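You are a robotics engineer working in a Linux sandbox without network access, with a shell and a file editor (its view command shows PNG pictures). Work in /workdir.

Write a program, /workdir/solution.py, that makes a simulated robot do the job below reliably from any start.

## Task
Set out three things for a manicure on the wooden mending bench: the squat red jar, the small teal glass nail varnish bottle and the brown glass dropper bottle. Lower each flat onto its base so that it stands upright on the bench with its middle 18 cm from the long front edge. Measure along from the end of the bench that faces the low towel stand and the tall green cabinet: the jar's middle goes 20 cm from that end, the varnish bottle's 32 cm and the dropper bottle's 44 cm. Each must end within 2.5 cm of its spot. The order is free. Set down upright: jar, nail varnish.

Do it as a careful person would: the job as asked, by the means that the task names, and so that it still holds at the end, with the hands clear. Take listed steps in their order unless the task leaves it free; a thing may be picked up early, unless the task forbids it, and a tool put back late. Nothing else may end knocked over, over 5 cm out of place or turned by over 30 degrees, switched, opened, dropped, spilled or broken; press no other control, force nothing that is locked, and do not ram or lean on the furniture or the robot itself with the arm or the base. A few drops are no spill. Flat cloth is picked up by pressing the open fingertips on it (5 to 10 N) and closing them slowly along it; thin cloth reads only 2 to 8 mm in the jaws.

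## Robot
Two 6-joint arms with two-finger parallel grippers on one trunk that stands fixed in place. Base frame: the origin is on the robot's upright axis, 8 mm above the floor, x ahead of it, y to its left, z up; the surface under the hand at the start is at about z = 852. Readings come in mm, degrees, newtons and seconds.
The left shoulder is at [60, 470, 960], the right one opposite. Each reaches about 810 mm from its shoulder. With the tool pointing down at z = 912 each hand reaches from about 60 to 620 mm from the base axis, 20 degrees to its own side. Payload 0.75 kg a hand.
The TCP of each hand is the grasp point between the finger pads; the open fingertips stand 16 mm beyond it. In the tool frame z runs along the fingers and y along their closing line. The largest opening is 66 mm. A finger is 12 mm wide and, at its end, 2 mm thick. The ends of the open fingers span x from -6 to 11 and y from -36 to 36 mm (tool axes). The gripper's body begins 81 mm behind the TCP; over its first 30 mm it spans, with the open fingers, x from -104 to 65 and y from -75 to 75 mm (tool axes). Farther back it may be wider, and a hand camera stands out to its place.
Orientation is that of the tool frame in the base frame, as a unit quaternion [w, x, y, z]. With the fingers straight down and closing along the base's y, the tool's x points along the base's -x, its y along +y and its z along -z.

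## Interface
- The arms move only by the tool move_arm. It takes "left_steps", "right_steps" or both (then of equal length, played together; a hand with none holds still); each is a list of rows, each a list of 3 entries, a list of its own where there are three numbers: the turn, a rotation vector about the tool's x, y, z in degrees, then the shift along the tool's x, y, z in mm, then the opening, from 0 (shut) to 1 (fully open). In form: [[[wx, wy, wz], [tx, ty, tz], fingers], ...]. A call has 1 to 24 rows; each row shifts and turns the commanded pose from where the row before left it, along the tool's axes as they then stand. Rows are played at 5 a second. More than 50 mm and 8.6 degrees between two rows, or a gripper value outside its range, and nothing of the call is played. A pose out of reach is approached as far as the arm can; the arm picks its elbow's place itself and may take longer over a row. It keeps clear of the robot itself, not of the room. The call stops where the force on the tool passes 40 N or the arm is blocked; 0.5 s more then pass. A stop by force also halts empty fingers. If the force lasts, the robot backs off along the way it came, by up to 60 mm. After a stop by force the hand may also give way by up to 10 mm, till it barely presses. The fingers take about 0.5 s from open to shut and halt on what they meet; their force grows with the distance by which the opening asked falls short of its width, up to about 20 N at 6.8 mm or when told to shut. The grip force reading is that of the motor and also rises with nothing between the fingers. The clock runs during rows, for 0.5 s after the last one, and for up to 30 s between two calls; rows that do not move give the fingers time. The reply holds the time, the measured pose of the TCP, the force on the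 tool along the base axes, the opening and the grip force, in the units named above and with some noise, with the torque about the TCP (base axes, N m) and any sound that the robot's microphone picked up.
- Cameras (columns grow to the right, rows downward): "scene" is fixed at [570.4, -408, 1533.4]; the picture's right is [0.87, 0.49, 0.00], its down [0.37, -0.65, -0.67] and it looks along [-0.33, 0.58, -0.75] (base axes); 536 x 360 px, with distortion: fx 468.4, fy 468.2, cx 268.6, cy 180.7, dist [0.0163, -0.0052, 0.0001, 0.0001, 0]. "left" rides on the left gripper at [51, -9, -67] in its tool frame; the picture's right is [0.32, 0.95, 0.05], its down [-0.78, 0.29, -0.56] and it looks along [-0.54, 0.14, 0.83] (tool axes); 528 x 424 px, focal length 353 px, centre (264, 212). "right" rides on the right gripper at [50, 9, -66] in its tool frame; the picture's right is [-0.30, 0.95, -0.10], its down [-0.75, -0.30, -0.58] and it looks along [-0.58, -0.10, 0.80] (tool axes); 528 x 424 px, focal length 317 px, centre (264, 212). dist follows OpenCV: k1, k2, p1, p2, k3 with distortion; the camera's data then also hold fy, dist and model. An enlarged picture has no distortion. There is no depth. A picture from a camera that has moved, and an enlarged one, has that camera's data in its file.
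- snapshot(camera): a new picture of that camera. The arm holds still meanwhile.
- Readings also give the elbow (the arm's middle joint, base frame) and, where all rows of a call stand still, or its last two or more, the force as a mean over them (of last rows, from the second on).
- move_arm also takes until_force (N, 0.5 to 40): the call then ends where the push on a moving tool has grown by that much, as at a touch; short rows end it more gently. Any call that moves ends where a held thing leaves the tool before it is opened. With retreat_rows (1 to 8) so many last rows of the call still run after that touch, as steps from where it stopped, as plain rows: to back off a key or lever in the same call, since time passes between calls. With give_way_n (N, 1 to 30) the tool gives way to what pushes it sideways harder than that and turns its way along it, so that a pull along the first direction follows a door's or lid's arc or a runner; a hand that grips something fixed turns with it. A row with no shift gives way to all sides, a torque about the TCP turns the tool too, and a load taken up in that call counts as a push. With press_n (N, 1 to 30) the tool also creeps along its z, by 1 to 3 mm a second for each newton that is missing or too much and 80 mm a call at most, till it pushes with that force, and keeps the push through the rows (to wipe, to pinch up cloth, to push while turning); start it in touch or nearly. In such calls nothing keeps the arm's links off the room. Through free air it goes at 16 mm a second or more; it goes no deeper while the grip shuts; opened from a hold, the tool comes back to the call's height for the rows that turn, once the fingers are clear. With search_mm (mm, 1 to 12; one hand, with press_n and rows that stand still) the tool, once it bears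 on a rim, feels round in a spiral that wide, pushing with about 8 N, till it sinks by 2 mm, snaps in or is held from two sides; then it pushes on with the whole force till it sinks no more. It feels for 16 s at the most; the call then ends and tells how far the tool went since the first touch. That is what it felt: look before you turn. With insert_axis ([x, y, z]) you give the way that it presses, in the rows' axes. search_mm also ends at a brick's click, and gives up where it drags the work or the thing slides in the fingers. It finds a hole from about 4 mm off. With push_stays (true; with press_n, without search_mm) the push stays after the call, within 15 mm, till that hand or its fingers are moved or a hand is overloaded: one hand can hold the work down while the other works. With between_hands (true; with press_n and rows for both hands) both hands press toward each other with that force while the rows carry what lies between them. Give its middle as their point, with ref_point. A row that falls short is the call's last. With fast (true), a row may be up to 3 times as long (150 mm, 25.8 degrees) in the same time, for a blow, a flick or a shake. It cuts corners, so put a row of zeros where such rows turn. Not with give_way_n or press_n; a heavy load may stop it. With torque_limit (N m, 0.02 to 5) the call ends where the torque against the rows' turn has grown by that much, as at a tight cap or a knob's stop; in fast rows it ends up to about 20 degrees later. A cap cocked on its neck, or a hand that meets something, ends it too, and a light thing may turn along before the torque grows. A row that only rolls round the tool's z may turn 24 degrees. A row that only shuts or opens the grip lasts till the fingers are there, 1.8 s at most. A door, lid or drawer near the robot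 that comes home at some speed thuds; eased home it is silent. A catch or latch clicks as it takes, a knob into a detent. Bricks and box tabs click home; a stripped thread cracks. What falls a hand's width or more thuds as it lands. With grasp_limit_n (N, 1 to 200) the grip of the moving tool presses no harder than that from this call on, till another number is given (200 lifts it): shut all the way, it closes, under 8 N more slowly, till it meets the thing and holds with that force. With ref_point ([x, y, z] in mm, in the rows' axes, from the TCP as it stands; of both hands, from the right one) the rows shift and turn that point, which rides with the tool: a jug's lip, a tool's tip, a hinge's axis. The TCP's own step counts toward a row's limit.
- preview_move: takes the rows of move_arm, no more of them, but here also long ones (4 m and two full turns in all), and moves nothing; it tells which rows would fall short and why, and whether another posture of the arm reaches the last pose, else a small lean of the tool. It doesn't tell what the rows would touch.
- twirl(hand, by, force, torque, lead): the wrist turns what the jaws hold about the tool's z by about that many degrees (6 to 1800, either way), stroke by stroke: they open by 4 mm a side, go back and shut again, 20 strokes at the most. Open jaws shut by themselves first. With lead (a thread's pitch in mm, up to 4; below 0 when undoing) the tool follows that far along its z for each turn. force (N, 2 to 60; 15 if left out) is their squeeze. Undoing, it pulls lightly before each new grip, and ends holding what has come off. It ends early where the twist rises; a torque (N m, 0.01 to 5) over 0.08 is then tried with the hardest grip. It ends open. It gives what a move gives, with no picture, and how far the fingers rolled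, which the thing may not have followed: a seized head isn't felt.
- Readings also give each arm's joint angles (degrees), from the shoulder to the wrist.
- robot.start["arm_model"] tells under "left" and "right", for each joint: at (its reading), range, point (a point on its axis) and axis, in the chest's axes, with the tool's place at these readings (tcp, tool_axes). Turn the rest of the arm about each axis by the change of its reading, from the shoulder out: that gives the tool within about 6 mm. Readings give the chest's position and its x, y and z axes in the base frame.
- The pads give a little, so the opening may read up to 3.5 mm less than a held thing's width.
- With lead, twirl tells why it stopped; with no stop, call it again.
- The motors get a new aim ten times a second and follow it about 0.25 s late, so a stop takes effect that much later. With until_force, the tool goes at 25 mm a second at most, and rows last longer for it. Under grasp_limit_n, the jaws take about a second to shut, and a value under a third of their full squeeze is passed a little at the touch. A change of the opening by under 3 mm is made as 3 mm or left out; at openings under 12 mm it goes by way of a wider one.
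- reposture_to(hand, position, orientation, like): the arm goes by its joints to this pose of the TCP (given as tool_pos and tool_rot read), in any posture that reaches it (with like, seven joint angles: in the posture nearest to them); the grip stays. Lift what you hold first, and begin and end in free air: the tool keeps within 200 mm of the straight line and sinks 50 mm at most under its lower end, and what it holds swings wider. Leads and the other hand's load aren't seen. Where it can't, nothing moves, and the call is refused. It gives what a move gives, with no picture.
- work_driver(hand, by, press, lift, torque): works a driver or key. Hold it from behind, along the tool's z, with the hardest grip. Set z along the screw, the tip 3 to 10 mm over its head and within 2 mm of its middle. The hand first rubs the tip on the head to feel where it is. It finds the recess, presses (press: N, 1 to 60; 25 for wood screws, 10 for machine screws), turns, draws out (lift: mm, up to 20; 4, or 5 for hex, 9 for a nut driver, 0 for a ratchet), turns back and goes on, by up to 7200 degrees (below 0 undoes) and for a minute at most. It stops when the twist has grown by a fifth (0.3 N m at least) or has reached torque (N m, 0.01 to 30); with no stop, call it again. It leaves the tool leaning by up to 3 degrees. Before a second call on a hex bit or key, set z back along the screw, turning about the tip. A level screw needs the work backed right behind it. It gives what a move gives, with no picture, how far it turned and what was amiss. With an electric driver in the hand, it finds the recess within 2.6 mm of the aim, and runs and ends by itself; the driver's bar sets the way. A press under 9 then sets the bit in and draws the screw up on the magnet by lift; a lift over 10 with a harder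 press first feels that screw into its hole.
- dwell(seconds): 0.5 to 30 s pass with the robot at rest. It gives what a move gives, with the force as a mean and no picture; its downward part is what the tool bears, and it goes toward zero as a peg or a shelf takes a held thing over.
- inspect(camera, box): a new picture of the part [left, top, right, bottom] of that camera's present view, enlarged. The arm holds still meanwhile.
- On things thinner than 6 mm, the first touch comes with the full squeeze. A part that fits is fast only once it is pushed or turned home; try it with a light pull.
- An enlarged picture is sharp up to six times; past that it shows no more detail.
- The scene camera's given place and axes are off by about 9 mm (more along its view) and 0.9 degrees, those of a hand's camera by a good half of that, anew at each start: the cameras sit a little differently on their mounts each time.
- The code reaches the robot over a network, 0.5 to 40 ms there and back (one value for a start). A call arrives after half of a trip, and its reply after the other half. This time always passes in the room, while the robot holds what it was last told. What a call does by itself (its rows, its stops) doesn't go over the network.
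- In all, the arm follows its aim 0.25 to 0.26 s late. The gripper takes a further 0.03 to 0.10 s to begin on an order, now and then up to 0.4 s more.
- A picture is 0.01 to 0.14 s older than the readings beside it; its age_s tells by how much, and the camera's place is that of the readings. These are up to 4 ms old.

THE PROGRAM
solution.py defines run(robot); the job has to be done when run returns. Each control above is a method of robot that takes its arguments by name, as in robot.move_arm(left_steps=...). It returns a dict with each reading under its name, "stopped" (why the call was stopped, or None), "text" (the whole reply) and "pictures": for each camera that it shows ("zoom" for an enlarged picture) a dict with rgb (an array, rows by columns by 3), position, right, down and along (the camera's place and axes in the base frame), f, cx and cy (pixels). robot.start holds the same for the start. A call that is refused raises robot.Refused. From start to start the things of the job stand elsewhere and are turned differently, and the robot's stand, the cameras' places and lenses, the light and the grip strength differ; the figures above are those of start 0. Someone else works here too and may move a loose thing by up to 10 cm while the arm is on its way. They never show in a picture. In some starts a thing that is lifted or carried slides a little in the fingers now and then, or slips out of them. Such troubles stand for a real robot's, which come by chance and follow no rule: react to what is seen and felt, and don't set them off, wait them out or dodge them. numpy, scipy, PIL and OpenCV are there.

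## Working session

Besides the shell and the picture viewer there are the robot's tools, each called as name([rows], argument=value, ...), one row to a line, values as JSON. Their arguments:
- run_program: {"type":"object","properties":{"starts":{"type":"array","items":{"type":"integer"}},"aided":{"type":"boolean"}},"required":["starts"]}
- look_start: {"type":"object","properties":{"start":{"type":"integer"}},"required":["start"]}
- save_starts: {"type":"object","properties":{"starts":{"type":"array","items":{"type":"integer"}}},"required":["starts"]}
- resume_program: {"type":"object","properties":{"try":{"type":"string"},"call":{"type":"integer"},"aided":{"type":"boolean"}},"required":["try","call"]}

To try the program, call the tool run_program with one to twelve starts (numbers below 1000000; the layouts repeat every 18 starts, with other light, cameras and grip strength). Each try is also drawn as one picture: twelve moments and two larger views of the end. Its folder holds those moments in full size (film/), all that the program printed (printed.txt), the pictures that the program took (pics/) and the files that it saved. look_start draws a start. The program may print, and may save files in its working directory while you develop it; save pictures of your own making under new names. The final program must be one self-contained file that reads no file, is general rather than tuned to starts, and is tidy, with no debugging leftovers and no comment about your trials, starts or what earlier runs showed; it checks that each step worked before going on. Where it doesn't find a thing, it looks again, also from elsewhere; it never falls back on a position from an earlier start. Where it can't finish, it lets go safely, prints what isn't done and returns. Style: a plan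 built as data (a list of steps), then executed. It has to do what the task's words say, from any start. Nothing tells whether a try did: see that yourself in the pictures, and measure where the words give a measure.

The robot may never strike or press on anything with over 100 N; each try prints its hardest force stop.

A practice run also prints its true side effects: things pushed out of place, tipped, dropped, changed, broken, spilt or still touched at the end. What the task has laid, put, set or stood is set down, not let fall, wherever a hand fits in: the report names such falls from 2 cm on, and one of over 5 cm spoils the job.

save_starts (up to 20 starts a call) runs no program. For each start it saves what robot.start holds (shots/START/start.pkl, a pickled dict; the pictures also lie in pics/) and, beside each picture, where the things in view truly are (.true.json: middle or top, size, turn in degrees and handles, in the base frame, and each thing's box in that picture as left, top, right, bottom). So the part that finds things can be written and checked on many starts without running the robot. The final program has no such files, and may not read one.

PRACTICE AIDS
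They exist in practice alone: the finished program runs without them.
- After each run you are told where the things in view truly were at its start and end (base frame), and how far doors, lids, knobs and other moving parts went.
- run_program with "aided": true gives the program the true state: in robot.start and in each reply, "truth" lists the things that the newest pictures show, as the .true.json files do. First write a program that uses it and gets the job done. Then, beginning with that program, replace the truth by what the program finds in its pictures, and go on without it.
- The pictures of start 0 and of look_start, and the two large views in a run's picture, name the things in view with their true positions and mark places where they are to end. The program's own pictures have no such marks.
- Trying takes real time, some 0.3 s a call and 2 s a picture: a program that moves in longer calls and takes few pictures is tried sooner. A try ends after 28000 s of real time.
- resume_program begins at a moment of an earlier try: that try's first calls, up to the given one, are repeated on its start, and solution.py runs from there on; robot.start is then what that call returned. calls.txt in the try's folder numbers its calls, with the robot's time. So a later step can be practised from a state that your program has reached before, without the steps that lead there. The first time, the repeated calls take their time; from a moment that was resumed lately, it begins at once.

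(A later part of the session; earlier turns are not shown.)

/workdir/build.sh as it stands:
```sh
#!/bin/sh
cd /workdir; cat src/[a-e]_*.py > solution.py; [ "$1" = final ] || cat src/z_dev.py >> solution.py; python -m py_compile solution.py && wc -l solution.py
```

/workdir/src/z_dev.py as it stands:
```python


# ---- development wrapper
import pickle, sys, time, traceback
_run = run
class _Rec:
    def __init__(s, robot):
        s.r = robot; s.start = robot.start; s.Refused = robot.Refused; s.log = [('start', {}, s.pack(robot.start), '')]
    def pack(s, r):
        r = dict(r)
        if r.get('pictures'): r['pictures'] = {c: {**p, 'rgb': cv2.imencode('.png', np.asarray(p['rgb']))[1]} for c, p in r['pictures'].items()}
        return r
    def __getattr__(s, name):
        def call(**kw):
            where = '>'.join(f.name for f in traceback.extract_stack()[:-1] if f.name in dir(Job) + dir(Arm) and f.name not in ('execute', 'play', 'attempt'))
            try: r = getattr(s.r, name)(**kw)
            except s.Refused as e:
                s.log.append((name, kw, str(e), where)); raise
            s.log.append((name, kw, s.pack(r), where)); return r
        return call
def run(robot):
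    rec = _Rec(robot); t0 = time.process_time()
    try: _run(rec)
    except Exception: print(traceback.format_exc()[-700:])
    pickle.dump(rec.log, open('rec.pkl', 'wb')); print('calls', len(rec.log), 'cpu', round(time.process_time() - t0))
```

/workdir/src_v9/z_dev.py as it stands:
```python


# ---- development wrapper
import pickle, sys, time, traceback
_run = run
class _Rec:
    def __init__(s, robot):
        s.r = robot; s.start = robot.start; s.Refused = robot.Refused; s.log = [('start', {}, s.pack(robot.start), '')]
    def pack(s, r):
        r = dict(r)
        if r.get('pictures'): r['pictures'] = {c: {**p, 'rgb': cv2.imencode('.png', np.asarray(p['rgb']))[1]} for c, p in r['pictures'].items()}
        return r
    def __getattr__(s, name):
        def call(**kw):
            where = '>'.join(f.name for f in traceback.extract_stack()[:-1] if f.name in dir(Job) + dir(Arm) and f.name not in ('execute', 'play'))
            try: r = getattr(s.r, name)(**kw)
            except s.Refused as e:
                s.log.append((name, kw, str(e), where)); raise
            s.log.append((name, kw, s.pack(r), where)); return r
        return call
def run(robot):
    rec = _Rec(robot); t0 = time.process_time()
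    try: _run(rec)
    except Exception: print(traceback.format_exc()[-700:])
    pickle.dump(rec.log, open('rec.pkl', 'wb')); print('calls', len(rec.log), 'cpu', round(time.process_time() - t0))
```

```bash
cd /workdir && cat src/b_see.py
```

```text
# ---------------------------------------------------------------- pictures

FULL_OPENING = 66
# Outline of a finger as its hand's camera sees it: tool x, distance outward of the jaw, tool z.
FINGER = np.array([[18, 20.4, -30], [8.2, 1.5, 16], [8.2, 0, 16], [-1.7, 0, 16], [-17, 3.9, -30]])


def finger_outline(side, opening):
    return (FINGER + [0, opening / 2, 0]) * [1, side, 1]


def sampled(image, pixels):
    return cv2.remap(image, np.ascontiguousarray(pixels, np.float32), None, cv2.INTER_LINEAR)


def filled(shape, corners):
    mask = np.zeros(shape, np.uint8)
    return cv2.fillPoly(mask, [np.round(corners * 8).astype(np.int32)], 1, shift=3)


def grown(mask, pixels):
    return cv2.dilate(mask, cv2.getStructuringElement(cv2.MORPH_ELLIPSE, (2 * pixels + 1,) * 2))


class View:
    """One picture, freed of distortion, with the readings that go with it."""

    def __init__(self, camera, picture, arm=None):
        self.camera = camera
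        self.focal = np.array([picture["f"], picture.get("fy", picture["f"])], float)
        self.centre = np.array([picture["cx"], picture["cy"]]) - 0.5
        rgb = np.asarray(picture["rgb"], np.float32)
        seen = np.ones(rgb.shape[:2], np.float32)
        if picture.get("dist") is not None:
            lens = np.vstack([np.c_[np.diag(self.focal), self.centre], [0, 0, 1]])
            bend = np.asarray(picture["dist"], float)
            rgb, seen = cv2.undistort(rgb, lens, bend), cv2.undistort(seen, lens, bend)
        self.rgb = cv2.GaussianBlur(rgb, (0, 0), 0.7)
        self.light = self.rgb[..., 0] + self.rgb[..., 1]
        self.seen = (seen > 0.99).astype(np.float32)
        axes = np.column_stack([picture[k] for k in ("right", "down", "along")])
        self.eye = pose(picture["position"], Rotation.from_matrix(axes).as_matrix())
        self.tool = None
        if arm:
            self.tool, self.opening, self.jacobian = arm.tool, arm.opening, arm.jacobian()
            self.eye = np.linalg.inv(self.tool) @ self.eye
        self.likeness = {}

    def drop_picture(self):
        self.rgb = self.light = self.seen = self.likeness = None

    def project(self, eye, points):
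        local = (points - eye[:3, 3]) @ eye[:3, :3]
        return local[..., :2] / np.maximum(local[..., 2:], 5) * self.focal + self.centre

    def scale(self, eye, point):
        """Pixels per mm at a point."""
        return self.focal[0] / max((point - eye[:3, 3]) @ eye[:3, 2], 5)

    def shows(self, pixels):
        return sampled(self.seen, pixels[None])[0] > 0.99

    def sort_colours(self, bench_pixels):
        """Rate each pixel for each colour, relative to the wood, so that the light drops out."""
        colours = sampled(self.rgb, bench_pixels[None])[0][self.shows(bench_pixels)]
        if len(colours) < 20:
            colours = self.rgb[self.seen > 0]
        wood = np.median(colours[colours[:, 0] >= np.percentile(colours[:, 0], 30)], axis=0)
        floor = 0.04 * wood[0]
        r, g, b = np.log((self.rgb + floor) / (wood + floor)).astype(np.float32).transpose(2, 0, 1)
        warm, cold = r - g, b - g
        dark = ramp(r, -0.6, -1.0) * ramp(warm, 0.35, 0.15) * ramp(warm, -0.6, -0.4)
        brown = ramp(g, -0.5, -0.85) * ramp(warm, -0.05, 0.1) * ramp(r, -0.2, -0.45)
        likeness = {
            "dark": dark,
            "grey": np.maximum(dark, ramp(b - r, 0.2, 0.35) * ramp(warm, -0.6, -0.4)),
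            "red": ramp(warm, 0.25, 0.5) * ramp(r, -1.4, -0.9),
            "teal": ramp(warm, -0.12, -0.27) * ramp(cold, -0.12, -0.02),
            "brown": brown,
            "wood": ramp(abs(warm), 0.22, 0.14) * ramp(abs(cold), 0.3, 0.18) * ramp(r, -0.9, -0.6),
        }
        self.likeness = {colour: rate * self.seen for colour, rate in likeness.items()}

    def gradients(self):
        """Which way each colour gets lighter at each pixel; about 1 long where there's an edge."""
        logs = np.log(cv2.GaussianBlur(self.rgb, (0, 0), 2) + 15)
        slopes = np.dstack(np.gradient(logs, axis=(0, 1)))
        return slopes * (self.seen / np.hypot(length(slopes), 0.03))[..., None]

    def find_edges(self, pixels, normals, reach):
        """Move each pixel along its normal to the nearest clear step from dark to light."""
        steps = np.linspace(-reach - 1, reach + 1, int(4 * reach) + 5)
        lines = pixels[:, None] + steps[:, None] * normals[:, None]
        outer = sampled(self.light, lines + 0.75 * normals[:, None])
        inner = sampled(self.light, lines - 0.75 * normals[:, None])
        rise = (outer - inner) / (outer.max(axis=1, keepdims=True) + 20)
        peaks = (rise[:, 1:-1] >= rise[:, :-2]) & (rise[:, 1:-1] > rise[:, 2:])
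        merit = peaks * rise[:, 1:-1] * np.exp(-(steps[1:-1] / reach) ** 2)
        best, rows = merit.argmax(axis=1) + 1, np.arange(len(pixels))
        before, top, after = (rise[rows, best + k] for k in (-1, 0, 1))
        fine = np.clip((after - before) / np.maximum(4 * top - 2 * before - 2 * after, 1e-6), -1, 1)
        found = pixels + (steps[best] + fine * (steps[1] - steps[0]))[:, None] * normals
        return found, (merit.max(axis=1) > 0.025) & self.shows(found)


def part_hulls(view, eye, thing, frame):
    """For each part, the points of the thing that span its outline, and their pixels."""
    angles = np.linspace(0, 2 * np.pi, 36, endpoint=False)
    circle = np.c_[np.cos(angles), np.sin(angles), np.zeros_like(angles)]
    hulls = []
    for part in thing.parts:
        points = np.vstack([circle * r + UP * z for z, r in part.profile])
        pixels = view.project(eye, carried(frame, points))
        order = cv2.convexHull(pixels.astype(np.float32), returnPoints=False)[:, 0]
        hulls.append((points[order], pixels[order]))
    return hulls


def outward_normals(corners):
    sides = np.roll(corners, -1, axis=0) - corners
    return sides[:, ::-1] * [1, -1] / (length(sides)[:, None] + 1e-9)


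def silhouette(view, eye, thing, frame):
    """Evenly spread points of the thing on its outline, their normals and their slack."""
    hulls = part_hulls(view, eye, thing, frame)
    spacing = max(2.5 * view.scale(eye, carried(frame, UP * thing.height / 2)), 1.5)
    found = []
    for part, (points, pixels) in zip(thing.parts, hulls):
        points, ring = np.vstack([points, points[:1]]), np.vstack([pixels, pixels[:1]])
        way = np.r_[0, np.cumsum(length(np.diff(ring, axis=0)))]
        stops = np.linspace(0, way[-1], min(int(way[-1] / spacing) + 1, 150), endpoint=False)
        spread = np.column_stack([np.interp(stops, way, column) for column in points.T])
        normals = outward_normals(pixels)[np.searchsorted(way[1:-1], stops, side="right")]
        beyond = view.project(eye, carried(frame, spread)) + 1.5 * normals
        free = np.ones(len(stops), bool)
        for _, other in hulls:
            free &= ((beyond[:, None] - other) * outward_normals(other)).sum(-1).max(axis=1) > 0
        found.append(np.c_[spread, normals, np.full(len(stops), part.slack)][free])
    found = np.vstack(found)
    return found[:, :3], found[:, 3:5], found[:, 5]


def level_shift(eye, ray, point):
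    """The shift that takes a point onto a line of sight: on the level, unless that is too flat."""
    toward = point - eye[:3, 3]
    if ray[2] < -0.45 * length(ray):
        return ray * toward[2] / ray[2] - toward
    return ray * length(toward) / length(ray) - toward


def match(view, eye, thing, frame, reach):
    """Slide a drawing of the thing over the picture: best score and the level shift to it."""
    middle = carried(frame, UP * thing.height / 2)
    scale, pixel = view.scale(eye, middle), view.project(eye, middle)
    border = (reach + thing.radius) * scale
    if scale > 9 or (abs(pixel - view.centre) > view.centre + min(border, 250)).any():
        return 0.0, np.zeros(3)
    zoom = min(1.0, 0.8 / scale)
    hulls = [pixels * zoom for _, pixels in part_hulls(view, eye, thing, frame)]
    corner = np.vstack(hulls).min(axis=0) - 6
    size = np.minimum(np.vstack(hulls).max(axis=0) - corner + 7, 300).astype(int)
    slide = int(reach * scale * zoom) + 1
    warp = np.c_[np.eye(2) * zoom, slide - corner]

    def overlap(image, mask):
        window = cv2.warpAffine(image, warp, tuple(int(n) for n in size + 2 * slide))
        return np.maximum(cv2.matchTemplate(window, mask.astype(np.float32), cv2.TM_CCORR), 0)

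    masks, whole = {}, np.zeros(size[::-1], np.uint8)
    near_first = -1 if (eye[:3, 3] - middle) @ frame[:3, 2] > 0 else 1
    for part, hull in list(zip(thing.parts, hulls))[::near_first]:
        mask = filled(whole.shape, hull - corner) & ~whole
        masks[part.colour] = masks.get(part.colour, 0) | mask
        whole |= mask
    around = 1 - grown(whole, 1)
    total, weights = 0.0, 1e-6
    for colour, mask in masks.items():
        if colour in view.likeness:
            rim = grown(mask, 4) & around
            area = overlap(view.seen, mask)
            inside = overlap(view.likeness[colour], mask) / (area + 1)
            outside = overlap(view.likeness[colour], rim) / (overlap(view.seen, rim) + 1)
            total = total + np.sqrt(area) * np.log(np.maximum(inside - outside, 0.02))
            weights = weights + np.sqrt(area)
    score = np.exp(total / weights) * ramp(overlap(view.seen, whole) / (whole.sum() + 1), 0.2, 0.7)
    _, best, _, where = cv2.minMaxLoc(score)
    pixel = pixel + (np.array(where) - slide) / zoom
    return best, level_shift(eye, eye[:3, :3] @ [*(pixel - view.centre) / view.focal, 1], middle)


def surface_marks(view, eye, thing, frame):
    """Points of a thing at which a picture shows edges, and the gradients there."""
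    gradients = view.gradients()
    rows, columns = 3 * np.argwhere(length(gradients[::3, ::3]) > 0.6).T
    rays = np.c_[(np.c_[columns, rows] - view.centre) / view.focal, np.ones(len(rows))]
    points = carried(np.linalg.inv(frame) @ eye, rays[:, None] * np.arange(20, 170.0)[:, None])
    z, profile = points[..., 2], np.vstack([part.profile for part in thing.parts])
    outside = np.max([length(points[..., :2]) - np.interp(z, *profile.T), -z, z - thing.height], 0)
    hits = np.flatnonzero(outside.min(axis=1) < 1)
    hits = hits[::len(hits) // 400 + 1]
    return points[hits, np.maximum(outside[hits], 0).argmin(axis=1)], gradients[rows, columns][hits]


def find_slide(view, eye, points, gradients):
    """How marked points have slid and pivoted between the pads; None if they aren't found."""
    now = view.gradients()

    def agreement(pivot, shifts):
        pixels = view.project(eye, points @ turn([0, pivot, 0]).T + shifts[:, None])
        return sum(sampled(now[..., k:k + 3], pixels).reshape(len(shifts), -1)
                   @ gradients[:, k:k + 3].ravel() for k in (0, 3)) / np.sum(gradients ** 2)

    unmoved = agreement(0, np.zeros((1, 3)))[0] if len(points) > 30 else 1
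    if unmoved > 0.7:
        return np.eye(4)
    pivots, shifts = np.arange(-30, 31, 2), np.mgrid[-12:19, :1, -6:27].reshape(3, -1).T
    scores = np.array([agreement(pivot, shifts) for pivot in pivots])
    if scores.max() < 0.3:
        return None
    if scores.max() < unmoved + 0.15:
        return np.eye(4)
    i, j = np.unravel_index(scores.argmax(), scores.shape)
    return pose(shifts[j], turn([0, pivots[i], 0]))


# ---------------------------------------------------------------- the fit

CELL, MAP = 2.5, (160, 360)    # size and number of the cells in maps of the bench top


@dataclass(eq=False)
class Outline:
    """Points of a body, and where a picture shows the edge that they lie on."""
    view: View
    body: object       # "bench", "fingers" or a Thing
    points: np.ndarray
    pixels: np.ndarray
    normals: np.ndarray
    noise: np.ndarray
    place: object = "loose"    # key of the unknown that tells where the thing is
    slopes: dict = field(default_factory=dict)


@dataclass(eq=False)
class Sighting:
    """A thing as one picture shows it."""
    outline: Outline
    shift: np.ndarray  # from where it was sought
    score: float


class Fit:
    """Unknown poses, sizes and errors, fitted to outlines by robust least squares."""

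    def __init__(self):
        self.value, self.prior = {}, {}
        self.loose_frame = np.eye(4)

    def declare(self, key, spread, mean=0.0):
        spread = np.array(spread, float)
        self.value[key] = np.zeros_like(spread) + mean
        self.prior[key] = (self.value[key].copy(), spread)

    def base(self):
        """The robot's base frame."""
        return np.linalg.inv(pose(self.value["bench"][:3], turn(UP * self.value["bench"][3])))

    def true_tool(self, hand, reading, jacobian, view):
        """The true pose of a tool, given that its arm has the same play as in that view."""
        error = jacobian @ self.value["joints", hand] + self.value["offset", hand]
        return self.base() @ nudged(reading, error + self.value.get(("play", view), 0))

    def mount(self, view):
        """The camera's true pose on its tool, or in the base frame."""
        return nudged(view.eye, self.value["mount", view.camera])

    def eye(self, view):
        if view.tool is None:
            return self.base() @ self.mount(view)
        return self.true_tool(view.camera, view.tool, view.jacobian, view) @ self.mount(view)

    def stretch(self, thing):
        size, slim = 1 + self.value["size", thing]
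        return np.diag([size, size, size * slim, 1])

    def frame(self, thing, place):
        if place == "loose":
            return nudged(self.loose_frame, self.value[place])
        return resting(thing, self.value[place])

    def unknowns(self, outline):
        view = outline.view
        keys = [("mount", view.camera), ("swell", view.camera)]
        if outline.body != "fingers":
            keys.append("bench")
            if view.tool is not None:
                keys += [("joints", view.camera), ("offset", view.camera), ("play", view)]
            if outline.body != "bench":
                keys += [("size", outline.body), outline.place]
        return keys

    def misfit(self, outline):
        view, body, points = outline.view, outline.body, outline.points
        if isinstance(body, Thing):
            points = carried(self.frame(body, outline.place) @ self.stretch(body), points)
        pixels = view.project(self.mount(view) if body == "fingers" else self.eye(view), points)
        gaps = ((pixels - outline.pixels) * outline.normals).sum(axis=1)
        return (gaps + self.value["swell", view.camera]) / outline.noise

    def slopes(self, outline, key):
        if key not in outline.slopes:
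            value, base, columns = self.value[key], self.misfit(outline), []
            for i, step in enumerate(self.prior[key][1] * 1e-3):
                value[i] += step
                columns.append((self.misfit(outline) - base) / step)
                value[i] -= step
            outline.slopes[key] = np.column_stack(columns)
        return outline.slopes[key]

    def solve(self, outlines, keys=None, leeways=(30, 10, 4, 2, 2)):
        """One Gauss-Newton round for each leeway: a misfit beyond it counts for little."""
        keys = keys or list(dict.fromkeys(k for o in outlines for k in self.unknowns(o)))
        ends = np.cumsum([len(self.value[key]) for key in keys])
        slots = {k: np.arange(end - len(self.value[k]), end) for k, end in zip(keys, ends)}
        mean, spread = (np.concatenate([self.prior[key][i] for key in keys]) for i in (0, 1))
        for leeway in leeways:
            normal = np.diag(spread ** -2)
            pull = (mean - np.concatenate([self.value[key] for key in keys])) / spread ** 2
            for outline in outlines:
                own = [key for key in self.unknowns(outline) if key in slots]
                slopes = np.hstack([self.slopes(outline, key) for key in own])
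                misfit, index = self.misfit(outline), np.concatenate([slots[key] for key in own])
                weights = min(1, 12 / len(misfit)) / (1 + (misfit / leeway) ** 2)
                normal[np.ix_(index, index)] += slopes.T * weights @ slopes
                pull[index] -= slopes.T @ (weights * misfit)
            change = np.linalg.solve(normal, pull)
            for key in keys:
                self.value[key] += change[slots[key]]


class World(Fit):
    """What the robot knows of the bench, the things and itself."""

    def __init__(self):
        super().__init__()
        self.outlines, self.places, self.bare_wood = [], {}, None
        self.declare("bench", [200, 200, 12, 10], mean=[280, -380, 857, 0])
        self.declare(("mount", "scene"), [6, 6, 8, 0.6, 0.6, 0.6])
        self.declare(("swell", "scene"), [0.3])
        for hand in HANDS:
            self.declare(("mount", hand), [3.5, 3.5, 4, 0.3, 0.3, 0.3])
            self.declare(("swell", hand), [0.3])
            self.declare(("joints", hand), [1, 1, 1, 2, 2, 2])
            self.declare(("offset", hand), [5, 5, 5, 2, 2, 2])
        for thing in THINGS:
            self.declare(("size", thing), thing.spread)

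    def place(self, thing):
        return self.value[self.places[thing]].copy()

    def cover(self, view, thing, frame, without=None):
        """Mask of the pixels that a thing in this frame covers, leaving out parts of one colour."""
        hulls = part_hulls(view, self.eye(view), thing, frame @ self.stretch(thing))
        return np.max([filled(view.seen.shape, pixels) for part, (_, pixels)
                       in zip(thing.parts, hulls) if part.colour != without], axis=0)

    def admit(self, view):
        """Give a new picture its unknowns, blank out the fingers and rate its colours."""
        if view.tool is not None:
            self.declare(("play", view), [1.5, 1.5, 1.5, 0.5, 0.5, 0.5])
            for side in (-1, 1):
                corners = view.project(self.mount(view), finger_outline(side, view.opening))
                corners[0] += 4 * (corners[0] - corners[1])
                corners[4] += 4 * (corners[4] - corners[3])
                view.seen *= 1 - grown(filled(view.seen.shape, corners), 5)
        top = np.mgrid[60:340:12, 60:760:12, 0:1].reshape(3, -1).T
        view.sort_colours(view.project(self.eye(view), top))

    def trace_fingers(self, views):
        """Find how a hand's camera sits from its fingers, which are dark in all its views."""
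        view = copy.copy(views[0])
        view.light = np.percentile([v.light for v in views], 85, axis=0).astype(np.float32)
        key = ("mount", view.camera)
        points, normals = [], []
        for side in (-1, 1):
            corners = finger_outline(side, view.opening)
            outward = -side * outward_normals(view.project(view.eye, corners))
            for i, first, last in ((0, 0.4, 0.95), (2, 0.2, 0.8), (3, 0.05, 0.6)):
                shares = np.linspace(first, last, 10)[:, None]
                points += list(corners[i] + shares * (corners[i + 1] - corners[i]))
                normals += [outward[i]] * len(shares)
        points, normals = np.array(points), np.array(normals)
        shifts = np.mgrid[-14:15, -14:15, -16:17:2].reshape(3, -1).T
        pixels = view.project(view.eye, points - shifts[:, None])
        light = np.log(cv2.GaussianBlur(view.light, (0, 0), 2) + 20)
        outer, inner = sampled(light, pixels + 4 * normals), sampled(light, pixels - 4 * normals)
        contrast = np.clip(outer - inner, -0.7, 0.7) * (np.minimum(outer, inner) > 0)
        self.value[key][:3] = shifts[contrast.sum(axis=1).argmax()]
        for reach in (6, 3, 2):
            pixels = view.project(self.mount(view), points)
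            pixels, good = view.find_edges(pixels, normals, reach)
            if good.mean() < 0.5:
                self.value[key][:] = 0
                return False
            outline = Outline(view, "fingers", points[good], pixels[good], normals[good], 0.4)
            self.solve([outline], [key], (reach * 2, reach))
        self.outlines.append(outline)
        return True

    def trace_bench(self, view, edge, reach):
        """Outline of the front edge (0) or the end (1), sought within reach of its last fit."""
        eye = self.eye(view)
        if eye[edge, 3] < 45 - reach:
            return None    # from outside, the side of the top would pass for the top
        inward, onward = np.eye(3)[edge], np.eye(3)[1 - edge]
        stops = np.arange(8.0, (900, 480)[edge], 6)
        across = np.arange(-reach - 120.0, reach + 120, 2)
        pixels = view.project(eye, stops[:, None, None] * onward + across[:, None] * inward)
        wood, seen = sampled(view.likeness["wood"], pixels), sampled(view.seen, pixels)
        light = np.log(sampled(view.light, pixels) + 20)
        step = np.clip(np.roll(light, -2, axis=1) - np.roll(light, 2, axis=1), 0, 0.6) / 0.6
        wide = ndimage.uniform_filter1d(wood, 15, axis=1)
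        step *= np.roll(wide, -9, axis=1) * (1 - 0.7 * np.roll(wide, 9, axis=1))
        step *= ndimage.minimum_filter1d(seen, 9, axis=1) > 0.99
        if not step.any():
            return None
        pivot = np.average(stops, weights=step.max(axis=1))
        offsets = np.flatnonzero(abs(across) <= reach)
        best, line = 0, None
        for slope in np.arange(-0.3, 0.3, 0.005):
            columns = offsets + np.round(slope * (stops[:, None] - pivot) / 2).astype(int)
            votes = np.take_along_axis(step, np.clip(columns, 0, len(across) - 1), 1).sum(axis=0)
            if votes.max() > best:
                best, line = votes.max(), across[offsets[votes.argmax()]] + slope * (stops - pivot)
        if best < 12:
            return None
        points = stops[:, None] * onward + line[:, None] * inward
        points = points[view.shows(view.project(eye, points))]
        pixels = view.project(eye, points)
        normal = outward_normals(pixels[[0, -1]])[0]
        normal *= np.sign(normal @ (view.project(eye, points[0] + inward) - pixels[0]))
        normals = np.tile(normal, (len(points), 1))
        pixels, good = view.find_edges(pixels, normals, 4)
        if good.sum() >= 12:
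            straight = cv2.fitLine(pixels[good].astype(np.float32), cv2.DIST_WELSCH, 1, 0.01, 0.01)
            dx, dy, x, y = straight.ravel()
            good &= abs((pixels - [x, y]) @ [dy, -dx]) < 1
        if good.sum() < max(16, len(good) / 2) or length(np.ptp(pixels[good], axis=0)) < 100:
            return None
        return Outline(view, "bench", (points * onward)[good], pixels[good], normals[good], 0.7)

    def find_bench(self, views, known):
        """Fit the front edge and the end, ever more narrowly; False unless both are seen twice."""
        others = [o for o in self.outlines if o.body != "bench" or o.view not in views]
        for reach in (60,) if known else (180, 90, 60):
            edges = [list(filter(None, (self.trace_bench(view, edge, reach) for view in views)))
                     for edge in (0, 1)]
            if not all(edges):
                return False
            self.outlines = others + edges[0] + edges[1]
            if reach > 90:
                self.solve(edges[0] + edges[1], ["bench"], (1000, 300, 100, 30))
            else:
                self.refine()
        return min(map(len, edges)) >= 2

    def refine(self):
        """Fit everything to everything, and drop the outlines that disagree with the rest."""
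        while self.outlines:
            self.solve(self.outlines)
            misfits = [np.median(abs(self.misfit(outline))) for outline in self.outlines]
            if max(misfits) < 2.5:
                return
            del self.outlines[np.argmax(misfits)]

    def trace_thing(self, view, thing, frame, reach):
        """Find the thing within reach of a frame and fit its outline; None if it isn't there."""
        eye, size = self.eye(view), self.value["size", thing].copy()
        sought = carried(frame @ self.stretch(thing), UP * thing.height / 2)
        for within in (reach, min(reach, 12)):
            score, shift = match(view, eye, thing, frame @ self.stretch(thing), within)
            frame = shifted(frame, shift)
        if score < 0.3:
            return None
        self.loose_frame = frame
        self.declare("loose", [15, 15, 15, 3, 3, 3])
        scale = view.scale(eye, carried(frame, UP * thing.height / 2))
        share = 0
        for within in (4, 3, 2, 1.2):
            shape = frame @ self.stretch(thing)
            points, normals, slack = silhouette(view, eye, thing, shape)
            pixels = view.project(eye, carried(shape, points))
            pixels, good = view.find_edges(pixels, normals, max(within * scale, 2))
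            if good.sum() < 12:
                share = 0
                break
            noise = np.hypot(0.5, slack[good] * scale)
            outline = Outline(view, thing, points[good], pixels[good], normals[good], noise)
            self.solve([outline], ["loose", ("size", thing)], (2 * within, within))
            frame = self.frame(thing, "loose")
            share = (abs(self.misfit(outline)) < 2).sum() / len(points)
        middle = carried(frame @ self.stretch(thing), UP * thing.height / 2)
        self.value["size", thing] = size
        if share < 0.4:
            return None
        return Sighting(outline, level_shift(eye, middle - eye[:3, 3], sought), score * share)

    def candidates(self, view, thing, places):
        """The likeliest places of a thing in one picture, sought around the given ones."""
        eye, stretch = self.eye(view), self.stretch(thing)
        matches = [(*match(view, eye, thing, resting(thing, place) @ stretch, 70), place)
                   for place in places]
        matches.sort(key=lambda found: -found[0])
        return [displaced(place, shift) for score, shift, place in matches[:3] if score > 0.25]

    def best_place(self, thing, views, places):
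        """Score, place and sightings for the place on which the pictures agree best."""
        tried, found = [], [(0, None, [])]
        for place in (place for view in views for place in self.candidates(view, thing, places)):
            if all(length(place - other) > 12 for other in tried):
                tried.append(place)
                frame = resting(thing, place)
                seen = list(filter(None, (self.trace_thing(v, thing, frame, 25) for v in views)))
                found.append((sum(sighting.score for sighting in seen), place, seen))
        return max(found, key=lambda entry: entry[0])

    def find_thing(self, thing, views):
        """Seek a thing all over the bench, standing or else lying; it has to be seen twice."""
        standing = np.mgrid[50:400:100, 50:900:100].reshape(2, -1).T
        lying = np.mgrid[50:400:100, 50:900:100, 0:360:20].reshape(3, -1).T
        best = self.best_place(thing, views, standing)
        if best[0] < 2.2:
            best = max(best, self.best_place(thing, views, lying), key=lambda entry: entry[0])
        score, place, seen = best
        if len(seen) < 2 or score < 0.9:
            return False
        self.settle(thing, displaced(place, np.median([s.shift for s in seen], axis=0)))
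        for sighting in seen:
            self.record(sighting)
        return True

    def settle(self, thing, place):
        """Start a new unknown for a thing's place, leaving older outlines with the old one."""
        self.places[thing] = ("place", len(self.value))
        self.declare(self.places[thing], [30] * len(place), place)

    def record(self, sighting):
        outline = sighting.outline
        outline.place, outline.slopes = self.places[outline.body], {}
        self.outlines.append(outline)

    def follow(self, view, thing):
        """Update a thing's place from a new picture. Gives how far it has moved, if that shows."""
        place = self.place(thing)
        frame = resting(thing, place)
        scale = view.scale(self.eye(view), [*place[:2], thing.radius])
        sighting = self.trace_thing(view, thing, frame, 30)
        found = sighting and sighting.score > 0.28
        if found and length(sighting.shift) < 4 + 8 / scale:
            self.record(sighting)
            return 0
        cover = self.cover(view, thing, frame, "label") > 0
        if cover.sum() / scale ** 2 < thing.radius * 30 or view.seen[cover].mean() < 0.8:
            return None
        if not found:
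            return np.inf if view.likeness["wood"][cover].mean() > 0.7 else None
        if scale > 1.5:
            self.settle(thing, displaced(place, sighting.shift))
            self.record(sighting)
        return length(sighting.shift) - 8 / scale

    def map_bare_wood(self, views):
        """Map the bench top: how far each point is from the edges and from other belongings."""
        points = np.mgrid[:MAP[0], :MAP[1], :1][..., 0].transpose(1, 2, 0) * CELL
        other = np.zeros(MAP)
        for view in views:
            votes = view.seen * (0.6 - view.likeness["wood"])
            for thing in self.places:
                votes *= 1 - grown(self.cover(view, thing, resting(thing, self.place(thing))), 6)
            other += sampled(votes, view.project(self.eye(view), points))
        for thing in self.places:    # deep shadows
            other[length(points[..., :2] - self.place(thing)[:2]) < thing.radius + 45] = 0
        other[:int(30 / CELL)] = other[:, :int(30 / CELL)] = 1
        self.bare_wood = cv2.distanceTransform(np.uint8(other < 0.3), cv2.DIST_L2, 5) * CELL
```

```bash
cd /workdir && sed -i 's/^    job=Job(robot);arm=job.arms\[.right.\];arm.jaws=0/    robot.start["stopped"]=None\n&/' solution.py && tail -14 solution.py; sed -n 238,250p runs/014_start30/calls.txt | cut -c1-200
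```

```text
        elif not in_place(thing, job.world.place(thing)):
            print(f"Not done: the {thing.name} does not stand on its spot.")

def run(robot):
    robot.start["stopped"]=None
    job=Job(robot);arm=job.arms['right'];arm.jaws=0
    job.world.value['bench'][:]=[0,0,868,0]
    arm.command=arm.tool
    r0=arm.read
    def read(r):
        print(np.round(r['right_tool_pos']).astype(int).tolist(),round(length(r['right_contact_force'])),r['right_joint angles'][3],'STOP'*bool(r['stopped']),end='; ');r0(r)
    arm.read=read
    x,y,z,w=Rotation.from_matrix(arm.tool[:3,:3]).as_quat().tolist()
    arm.move(shifted(arm.pose(),np.array([-48,-64,0])),pace=10)
238 311.6 s move_arm
239 311.6 s snapshot
240 313.5 s move_arm
241 314.4 s move_arm
242 314.4 s snapshot
243 314.7 s snapshot
244 314.9 s snapshot
245 316.1 s move_arm
246 317.9 s move_arm
247 319.1 s move_arm
248 319.8 s move_arm
249 320.6 s move_arm
250 321.3 s move_arm
```

resume_program(try="014_start30", call=245, aided=true)

```text
start 30: the program ran to its end; ended at 320 s after 2 calls; force stops 1, the hardest at 40 N; side effects: varnish tipped; varnish is still touched; picture: runs/016_start30/film.png
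truly, at the start (base frame, mm): face scrub jar middle [441.0, -25.0, 897.0], turned -161.0 degrees; nail varnish middle [424.0, 112.0, 901.0], turned -33.0 degrees; dropper bottle middle [279.0, -135.0, 914.0], turned 1.0 degrees; battery middle [548.0, -156.0, 874.0], turned -80.0 degrees; battery middle [555.0, -81.0, 874.0], turned -85.0 degrees; battery middle [588.0, -159.0, 874.0], turned -90.0 degrees; battery middle [595.0, -85.0, 874.0], turned -95.0 degrees; bangle middle [556.0, 49.0, 874.0], turned 175.0 degrees; folded glasses middle [597.0, 176.0, 888.0], turned -90.0 degrees; battery test button middle [663.0, -251.0, 891.0], slid to -0.0 (shut 0.0, open 3.0); battery tester middle [693.0, -254.0, 883.0], turned -95.0 degrees; lint roller middle [631.0, 334.0, 893.0], turned -175.0 degrees
truly, at the end (base frame, mm): face scrub jar middle [389.0, -137.0, 897.0], turned -162.0 degrees; nail varnish middle [397.0, 5.0, 917.0], turned -35.0 degrees; dropper bottle middle [279.0, -135.0, 914.0], turned 1.0 degrees; bangle middle [556.0, 49.0, 874.0], turned 175.0 degrees; battery middle [555.0, -81.0, 874.0], turned -85.0 degrees; battery middle [595.0, -85.0, 874.0], turned -95.0 degrees; battery middle [548.0, -156.0, 874.0], turned -80.0 degrees; folded glasses middle [597.0, 176.0, 888.0], turned -90.0 degrees; battery middle [588.0, -159.0, 874.0], turned -90.0 degrees; lint roller middle [631.0, 334.0, 893.0], turned -175.0 degrees; sewing tape measure middle [590.0, 464.0, 875.0], turned -125.0 degrees; battery tester middle [693.0, -254.0, 883.0], turned -95.0 degrees; battery charger front contact spring middle [801.0, -96.0, 897.0], slid to -0.0 (shut 0.0, open 4.0); battery charger middle [810.0, -123.0, 884.0], turned -95.0 degrees; ultrasonic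 cleaner middle [822.0, 137.0, 905.0], turned -95.0 degrees; battery charger middle contact spring middle [824.0, -98.0, 897.0], slid to -0.0 (shut 0.0, open 4.0)
truly, parts that move: battery test button slides from 0 (shut) to 3 (open) mm: -0 at the start, -0 to -0 on the way, -0 at the end; battery charger front contact spring slides from 0 (shut) to 4 (open) mm: -0 at the start, -0 to -0 on the way, -0 at the end; battery charger middle contact spring slides from 0 (shut) to 4 (open) mm: -0 at the start, -0 to -0 on the way, -0 at the end
[435, 49, 929] 31 60.5 ; [408, 18, 926] 26 76.0 ;
```

```bash
cd /workdir && sed -i 's/^    arm.move(shifted(arm.pose(),np.array(\[-48,-64,0\])),pace=10)/    arm.zigzag(shifted(arm.pose(),np.array([-24,-32,0])))/' solution.py && tail -3 solution.py
```

```text
    arm.read=read
    x,y,z,w=Rotation.from_matrix(arm.tool[:3,:3]).as_quat().tolist()
    arm.zigzag(shifted(arm.pose(),np.array([-24,-32,0])))
```

resume_program(try="014_start30", call=245, aided=true)

```text
start 30: the program ran to its end; ended at 354 s after 14 calls; force stops 1, the hardest at 40 N; side effects: varnish tipped; varnish is still touched; picture: runs/017_start30/film.png
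truly, at the start (base frame, mm): face scrub jar middle [441.0, -25.0, 897.0], turned -161.0 degrees; nail varnish middle [424.0, 112.0, 901.0], turned -33.0 degrees; dropper bottle middle [279.0, -135.0, 914.0], turned 1.0 degrees; battery middle [548.0, -156.0, 874.0], turned -80.0 degrees; battery middle [555.0, -81.0, 874.0], turned -85.0 degrees; battery middle [588.0, -159.0, 874.0], turned -90.0 degrees; battery middle [595.0, -85.0, 874.0], turned -95.0 degrees; bangle middle [556.0, 49.0, 874.0], turned 175.0 degrees; folded glasses middle [597.0, 176.0, 888.0], turned -90.0 degrees; battery test button middle [663.0, -251.0, 891.0], slid to -0.0 (shut 0.0, open 3.0); battery tester middle [693.0, -254.0, 883.0], turned -95.0 degrees; lint roller middle [631.0, 334.0, 893.0], turned -175.0 degrees
truly, at the end (base frame, mm): face scrub jar middle [389.0, -137.0, 897.0], turned -162.0 degrees; nail varnish middle [420.0, 35.0, 913.0], turned -35.0 degrees; dropper bottle middle [279.0, -135.0, 914.0], turned 1.0 degrees; bangle middle [556.0, 49.0, 874.0], turned 175.0 degrees; battery middle [555.0, -81.0, 874.0], turned -85.0 degrees; folded glasses middle [597.0, 176.0, 888.0], turned -90.0 degrees; battery middle [595.0, -85.0, 874.0], turned -95.0 degrees; battery middle [548.0, -156.0, 874.0], turned -80.0 degrees; battery middle [588.0, -159.0, 874.0], turned -90.0 degrees; lint roller middle [631.0, 334.0, 893.0], turned -175.0 degrees; sewing tape measure middle [590.0, 464.0, 875.0], turned -125.0 degrees; battery charger front contact spring middle [801.0, -96.0, 897.0], slid to -0.0 (shut 0.0, open 4.0); ultrasonic cleaner middle [822.0, 137.0, 905.0], turned -95.0 degrees; battery tester middle [693.0, -254.0, 883.0], turned -95.0 degrees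; cleaning tank middle [835.0, 136.0, 960.0], turned -95.0 degrees; battery charger middle [810.0, -123.0, 884.0], turned -95.0 degrees
truly, parts that move: battery test button slides from 0 (shut) to 3 (open) mm: -0 at the start, -0 to -0 on the way, -0 at the end; battery charger front contact spring slides from 0 (shut) to 4 (open) mm: -0 at the start, -0 to -0 on the way, -0 at the end; battery charger middle contact spring slides from 0 (shut) to 4 (open) mm: -0 at the start, -0 to -0 on the way, -0 at the end
[455, 77, 959] 10 35.2 ; [453, 76, 917] 18 42.9 ; [452, 74, 963] 9 37.9 ; [450, 72, 916] 16 46.7 ; [449, 70, 961] 9 42.6 ; [446, 66, 922] 11 50.3 ; [446, 66, 955] 10 47.3 ; [443, 61, 922] 11 53.3 ; [443, 62, 951] 11 50.4 ; [440, 56, 920] 12 55.8 ; [440, 57, 950] 12 53.8 ; [436, 52, 921] 9 58.9 ; [436, 52, 947] 9 57.3 ; [431, 48, 922] 9 61.8 ;
```

```bash
cd /workdir && ./build.sh
```

```text
1384 solution.py
```

resume_program(try="011_start30", call=200, aided=true)

```text
start 30: the program ran to its end; ended at 736 s after 375 calls; force stops 0; side effects: none; picture: runs/018_start30/film.png
truly, at the start (base frame, mm): face scrub jar middle [441.0, -25.0, 897.0], turned -161.0 degrees; nail varnish middle [424.0, 112.0, 901.0], turned -33.0 degrees; dropper bottle middle [279.0, -135.0, 914.0], turned 1.0 degrees; battery middle [548.0, -156.0, 874.0], turned -80.0 degrees; battery middle [555.0, -81.0, 874.0], turned -85.0 degrees; battery middle [588.0, -159.0, 874.0], turned -90.0 degrees; battery middle [595.0, -85.0, 874.0], turned -95.0 degrees; bangle middle [556.0, 49.0, 874.0], turned 175.0 degrees; folded glasses middle [597.0, 176.0, 888.0], turned -90.0 degrees; battery test button middle [663.0, -251.0, 891.0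], slid to -0.0 (shut 0.0, open 3.0); battery tester middle [693.0, -254.0, 883.0], turned -95.0 degrees; lint roller middle [631.0, 334.0, 893.0], turned -175.0 degrees
truly, at the end (base frame, mm): face scrub jar middle [389.0, -137.0, 897.0], turned -162.0 degrees; nail varnish middle [402.0, -14.0, 901.0], turned -167.0 degrees; dropper bottle middle [414.0, 100.0, 914.0], turned -2.0 degrees; lint roller middle [631.0, 334.0, 893.0], turned -175.0 degrees; sewing tape measure middle [590.0, 464.0, 875.0], turned -125.0 degrees; battery middle [548.0, -156.0, 874.0], turned -80.0 degrees; battery test button middle [663.0, -251.0, 891.0], slid to -0.0 (shut 0.0, open 3.0); folded glasses middle [597.0, 176.0, 888.0], turned -90.0 degrees; battery middle [588.0, -159.0, 874.0], turned -90.0 degrees
truly, parts that move: battery test button slides from 0 (shut) to 3 (open) mm: -0 at the start, -0 to -0 on the way, -0 at the end; battery tester front contact spring slides from 0 (shut) to 4 (open) mm: -0 at the start, -0 to -0 on the way, -0 at the end; top right bench drawer slides from 0 (shut) to 408 (open) mm: 0 at the start, 0 to 0 on the way, 0 at the end; ultrasonic cleaner button slides from 0 (shut) to 3 (open) mm: -0 at the start, -0 to -0 on the way, -0 at the end; battery charger front contact spring slides from 0 (shut) to 4 (open) mm: -0 at the start, -0 to -0 on the way, -0 at the end; battery charger middle contact spring slides from 0 (shut) to 4 (open) mm: -0 at the start, -0 to -0 on the way, -0 at the end; second right bench drawer slides from 0 (shut) to 408 (open) mm: 0 at the start, 0 to 0 on the way, 0 at the end
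approach: the nail varnish is not where it was
let_go: the nail varnish is not where it was
carry: the nail varnish has slid too far in the jaws
calls 376 cpu 135
```

View /workdir/runs/018_start30/film.png

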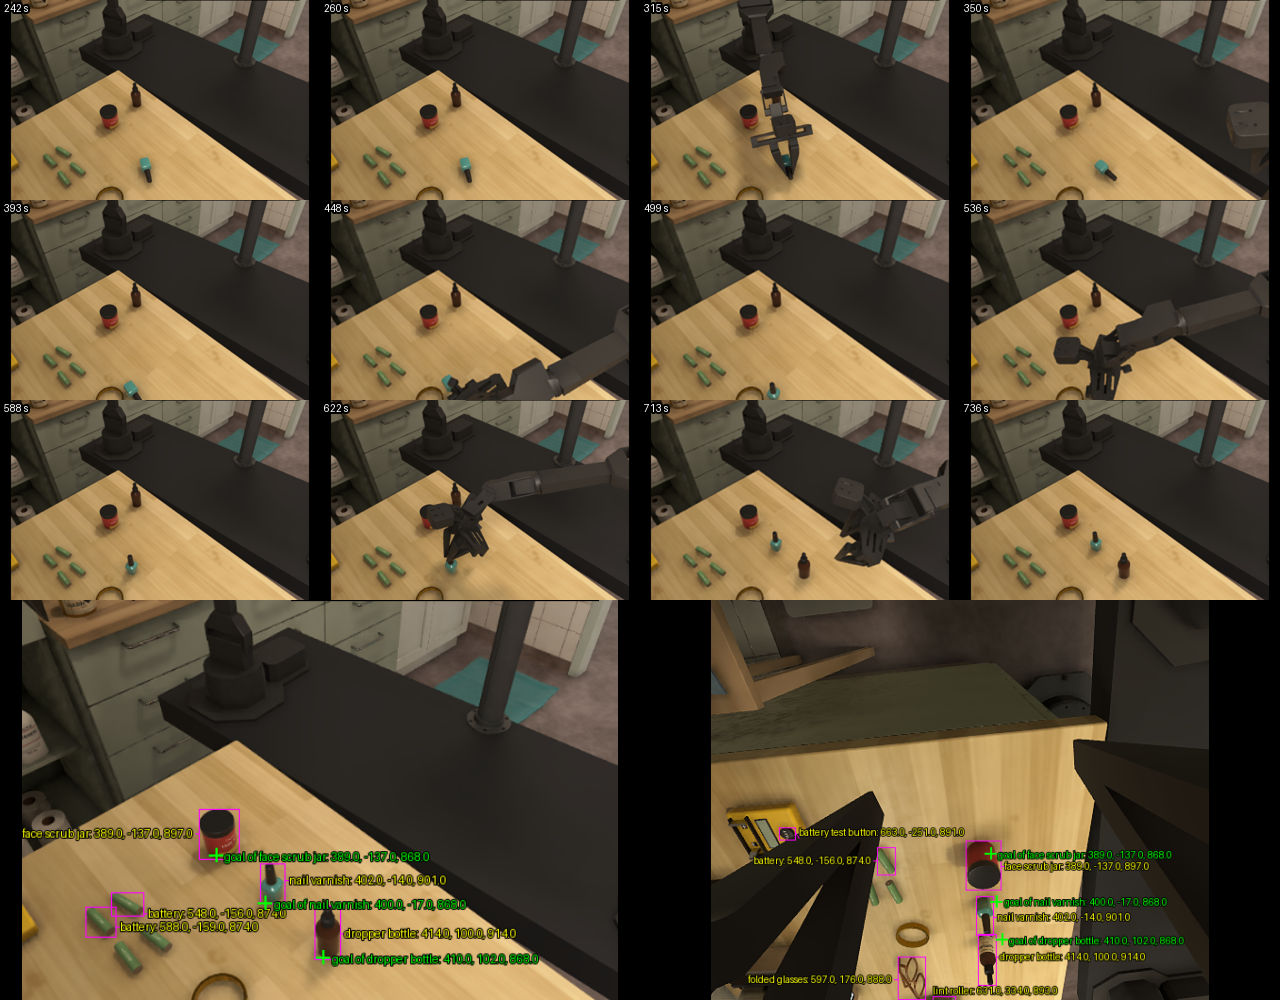

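```bash
cd /workdir && cat ph.py tr.py sp.py res.py; python ph.py 018_start30
```

```text
import ana,sys
for d in sys.argv[1:]:
    L=ana.rec(d);p=None
    for i,l in enumerate(L):
        w=l[3].replace('attempt>','').split('>')[0]
        if w!=p and w in('survey','approach','grip','let_go'): print(i,w,end='; ')
        p=w
    print()
# compact trace of the held phases
import sys,ana,numpy as np,truth as TR
d=sys.argv[1];st=int(d.split('start')[1]);a,b=map(int,sys.argv[2:4]);who=sys.argv[4]
for i,(name,kw,r,w) in enumerate(ana.rec(d)):
    if not a<=i<b or name=='start': continue
    if isinstance(r,str): print(i,w,r);continue
    if name=='snapshot':
        if 'survey' not in w: print(i,'  snap',kw['camera'][0],*[f"{ana.inb(st,[*t['centre'][:2],t['foot_top_z'][0]]).round().astype(int)}t{t['tilt']}" for t in r.get('truth',[]) if t['name']==TR.NAMES[who]])
    elif 'survey' not in w:
        h=kw.get('hand') or list(kw)[0][:-6]
        print(i,w.replace('attempt>','')[:16],h[0],ana.inb(st,r[h+'_tool_pos']).round().astype(int),'fz',round(r[h+'_contact_force'][2]),'w',r[h+'_gripper_width'],round(r[h+'_finger_force']),r['stopped'] or '','OOR'*('out of reach' in r['text']))
from replay import *
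ims=[]
for a in sys.argv[1:]:
    if 'start' in a: L=ana.rec(a);continue
    i=int(a);im=cv2.imdecode(L[i][2]['pictures'][L[i][1]['camera']]['rgb'],1);cv2.putText(im,a,(5,35),0,1.2,(255,255,0),2);ims.append(im)
montage(ims,4,'pics/a.png',.75)
import sys,glob,re,numpy as np,ana,truth as TR
for d in sorted(glob.glob(f'/workdir/runs/{sys.argv[1]}_*'),key=lambda d:int(d.split('start')[1])):
    d=d.split('/')[-1];st=int(d.split('start')[1]);L=ana.rec(d);T={};tilt=0
    for name,kw,r,w in L:
        if isinstance(r,dict):
            for t in r.get('truth',[]):
                T[t['name']]=t
                if t['name'] in TR.NAMES.values(): tilt=max(tilt,t['tilt'])
    print(d,len(L),'grips',sum(w=='take>set_jaws' and list(kw.values())[0][-1][2]==0 for n,kw,r,w in L),'aligns',sum('align' in l[3] for l in L),'maxtilt',tilt,*[f"{k}{ana.inb(st,T[n]['centre'])[:2]-[180,a]}" for (k,n),a in zip(TR.NAMES.items(),(200,320,440)) if n in T])
1 survey; 20 approach; 39 grip; 54 let_go; 67 approach; 80 let_go; 92 survey; 111 approach; 129 grip; 158 let_go; 170 survey; 189 approach; 208 grip; 227 let_go; 238 survey; 257 approach; 275 grip; 291 let_go; 303 approach; 321 grip; 346 let_go; 357 survey; 
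```

```bash
cd /workdir && python tr.py 018_start30 38 82 varnish | grep -v '^[0-9]* \(rest\|approach>move\)' | cut -c1-70; python tr.py 018_start30 128 162 varnish | cut -c1-70
```

```text
38 approach>align>m r [222 414  24] fz 3 w 46.0 0  
39 grip>set_jaws r [222 416  27] fz 4 w 13.2 33  
40   snap r [215 406  -2]t87
41 lift>move>glide r [223 420  45] fz -10 w 13.2 33  
42   snap s [215 410  16]t87
43   snap l [215 410  16]t87
44   snap r [215 410  16]t87
45 carry>move>glide r [219 419  40] fz 0 w 13.2 33  
46 carry>move>glide r [215 419  40] fz 0 w 13.2 33  
47   snap r [214 407  10]t88
48 lower>move>glide r [217 421  37] fz 2 w 13.2 33  
49 lower>move>glide r [218 420  29] fz 7 w 13.2 33  
50 lower r [218 420  28] fz 7 w 13.2 33  
51 lower r [218 420  28] fz 7 w 13.2 34  
52 lower r [218 420  28] fz 8 w 13.2 33  
53 lower r [218 420  28] fz 3 w 13.2 33  
54 let_go>set_jaws r [218 419  23] fz 1 w 46.2 0  
55 let_go>move>glid r [220 401  49] fz -3 w 46.2 0  
56 let_go>move>glid r [221 380  69] fz -3 w 46.2 0  
57 let_go>move>glid r [221 358  88] fz -3 w 46.2 0  
58 let_go>move>glid r [224 336 106] fz -2 w 46.2 0  
59 let_go>move>glid r [223 318 128] fz 1 w 46.2 0  
60 let_go>move>glid r [223 296 147] fz 2 w 46.2 0  
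61 let_go>move>glid r [222 276 167] fz 2 w 46.2 0  
62   snap r [217 408  -2]t88
67 approach>swing l [117 762 303] fz 3 w 66.0 0  
68 approach>set_jaw l [117 763 303] fz 4 w 46.3 0  
73   snap l [217 408  -2]t88
77   snap l [217 408  -2]t88
79   snap l [279 435  -2]t88
80 let_go>set_jaws l [224 467  67] fz 1 w 46.3 0  
81 let_go>move>glid l [223 486  85] fz -3 w 46.3 0  
128   snap l [280 435  -2]t88
129 grip>set_jaws l [290 467  32] fz 0 w 13.0 30  
130   snap l [280 435  -2]t87
131 lift>move>glide l [289 466  60] fz -8 w 13.0 29  
132 lift>move>glide l [290 467  88] fz -8 w 13.0 30  
133   snap s [281 435  54]t87
134   snap r [281 435  54]t87
135   snap l [281 435  54]t87
136 carry>move>glide l [288 465  86] fz -4 w 13.0 30  
137 carry>move>glide l [286 460  87] fz -8 w 13.0 29  
138   snap l [279 432  36]t66
139 carry>move>glide l [284 457  83] fz -6 w 13.0 29  
140 carry>move>glide l [283 454  83] fz 3 w 13.0 30  
141   snap l [275 429  22]t44
142 carry>move>glide l [281 448  82] fz 3 w 13.0 30  
143 carry>move>glide l [281 448  79] fz 2 w 13.0 30  
144   snap l [276 427  16]t22
145 carry>move>glide l [278 445  78] fz -1 w 13.0 29  
146 carry>move>glide l [279 447  76] fz -3 w 13.0 30  
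147   snap l [277 428  20]t1
148 lower>move>glide l [282 451  72] fz 4 w 13.0 30  
149 lower>move>glide l [282 451  66] fz 5 w 13.0 29  
150 lower l [282 452  64] fz 5 w 13.0 30  
151 lower l [282 452  62] fz 5 w 13.0 30  
152 lower l [281 452  60] fz 5 w 13.0 30  
153 lower l [281 452  57] fz 4 w 13.0 30  
154 lower l [282 452  57] fz 6 w 13.0 30  
155 lower l [283 452  56] fz 8 w 13.0 30  
156 lower l [284 453  57] fz 10 w 13.0 29  
157 lower l [284 453  56] fz 4 w 13.0 30  
158 let_go>set_jaws l [282 452  54] fz 2 w 45.8 0  
159 let_go>move>glid l [262 442  73] fz -3 w 45.8 0  
160 let_go>move>glid l [241 433  90] fz -2 w 45.8 0  
161 let_go>move>glid l [223 427 108] fz -8 w 45.8 0  
```

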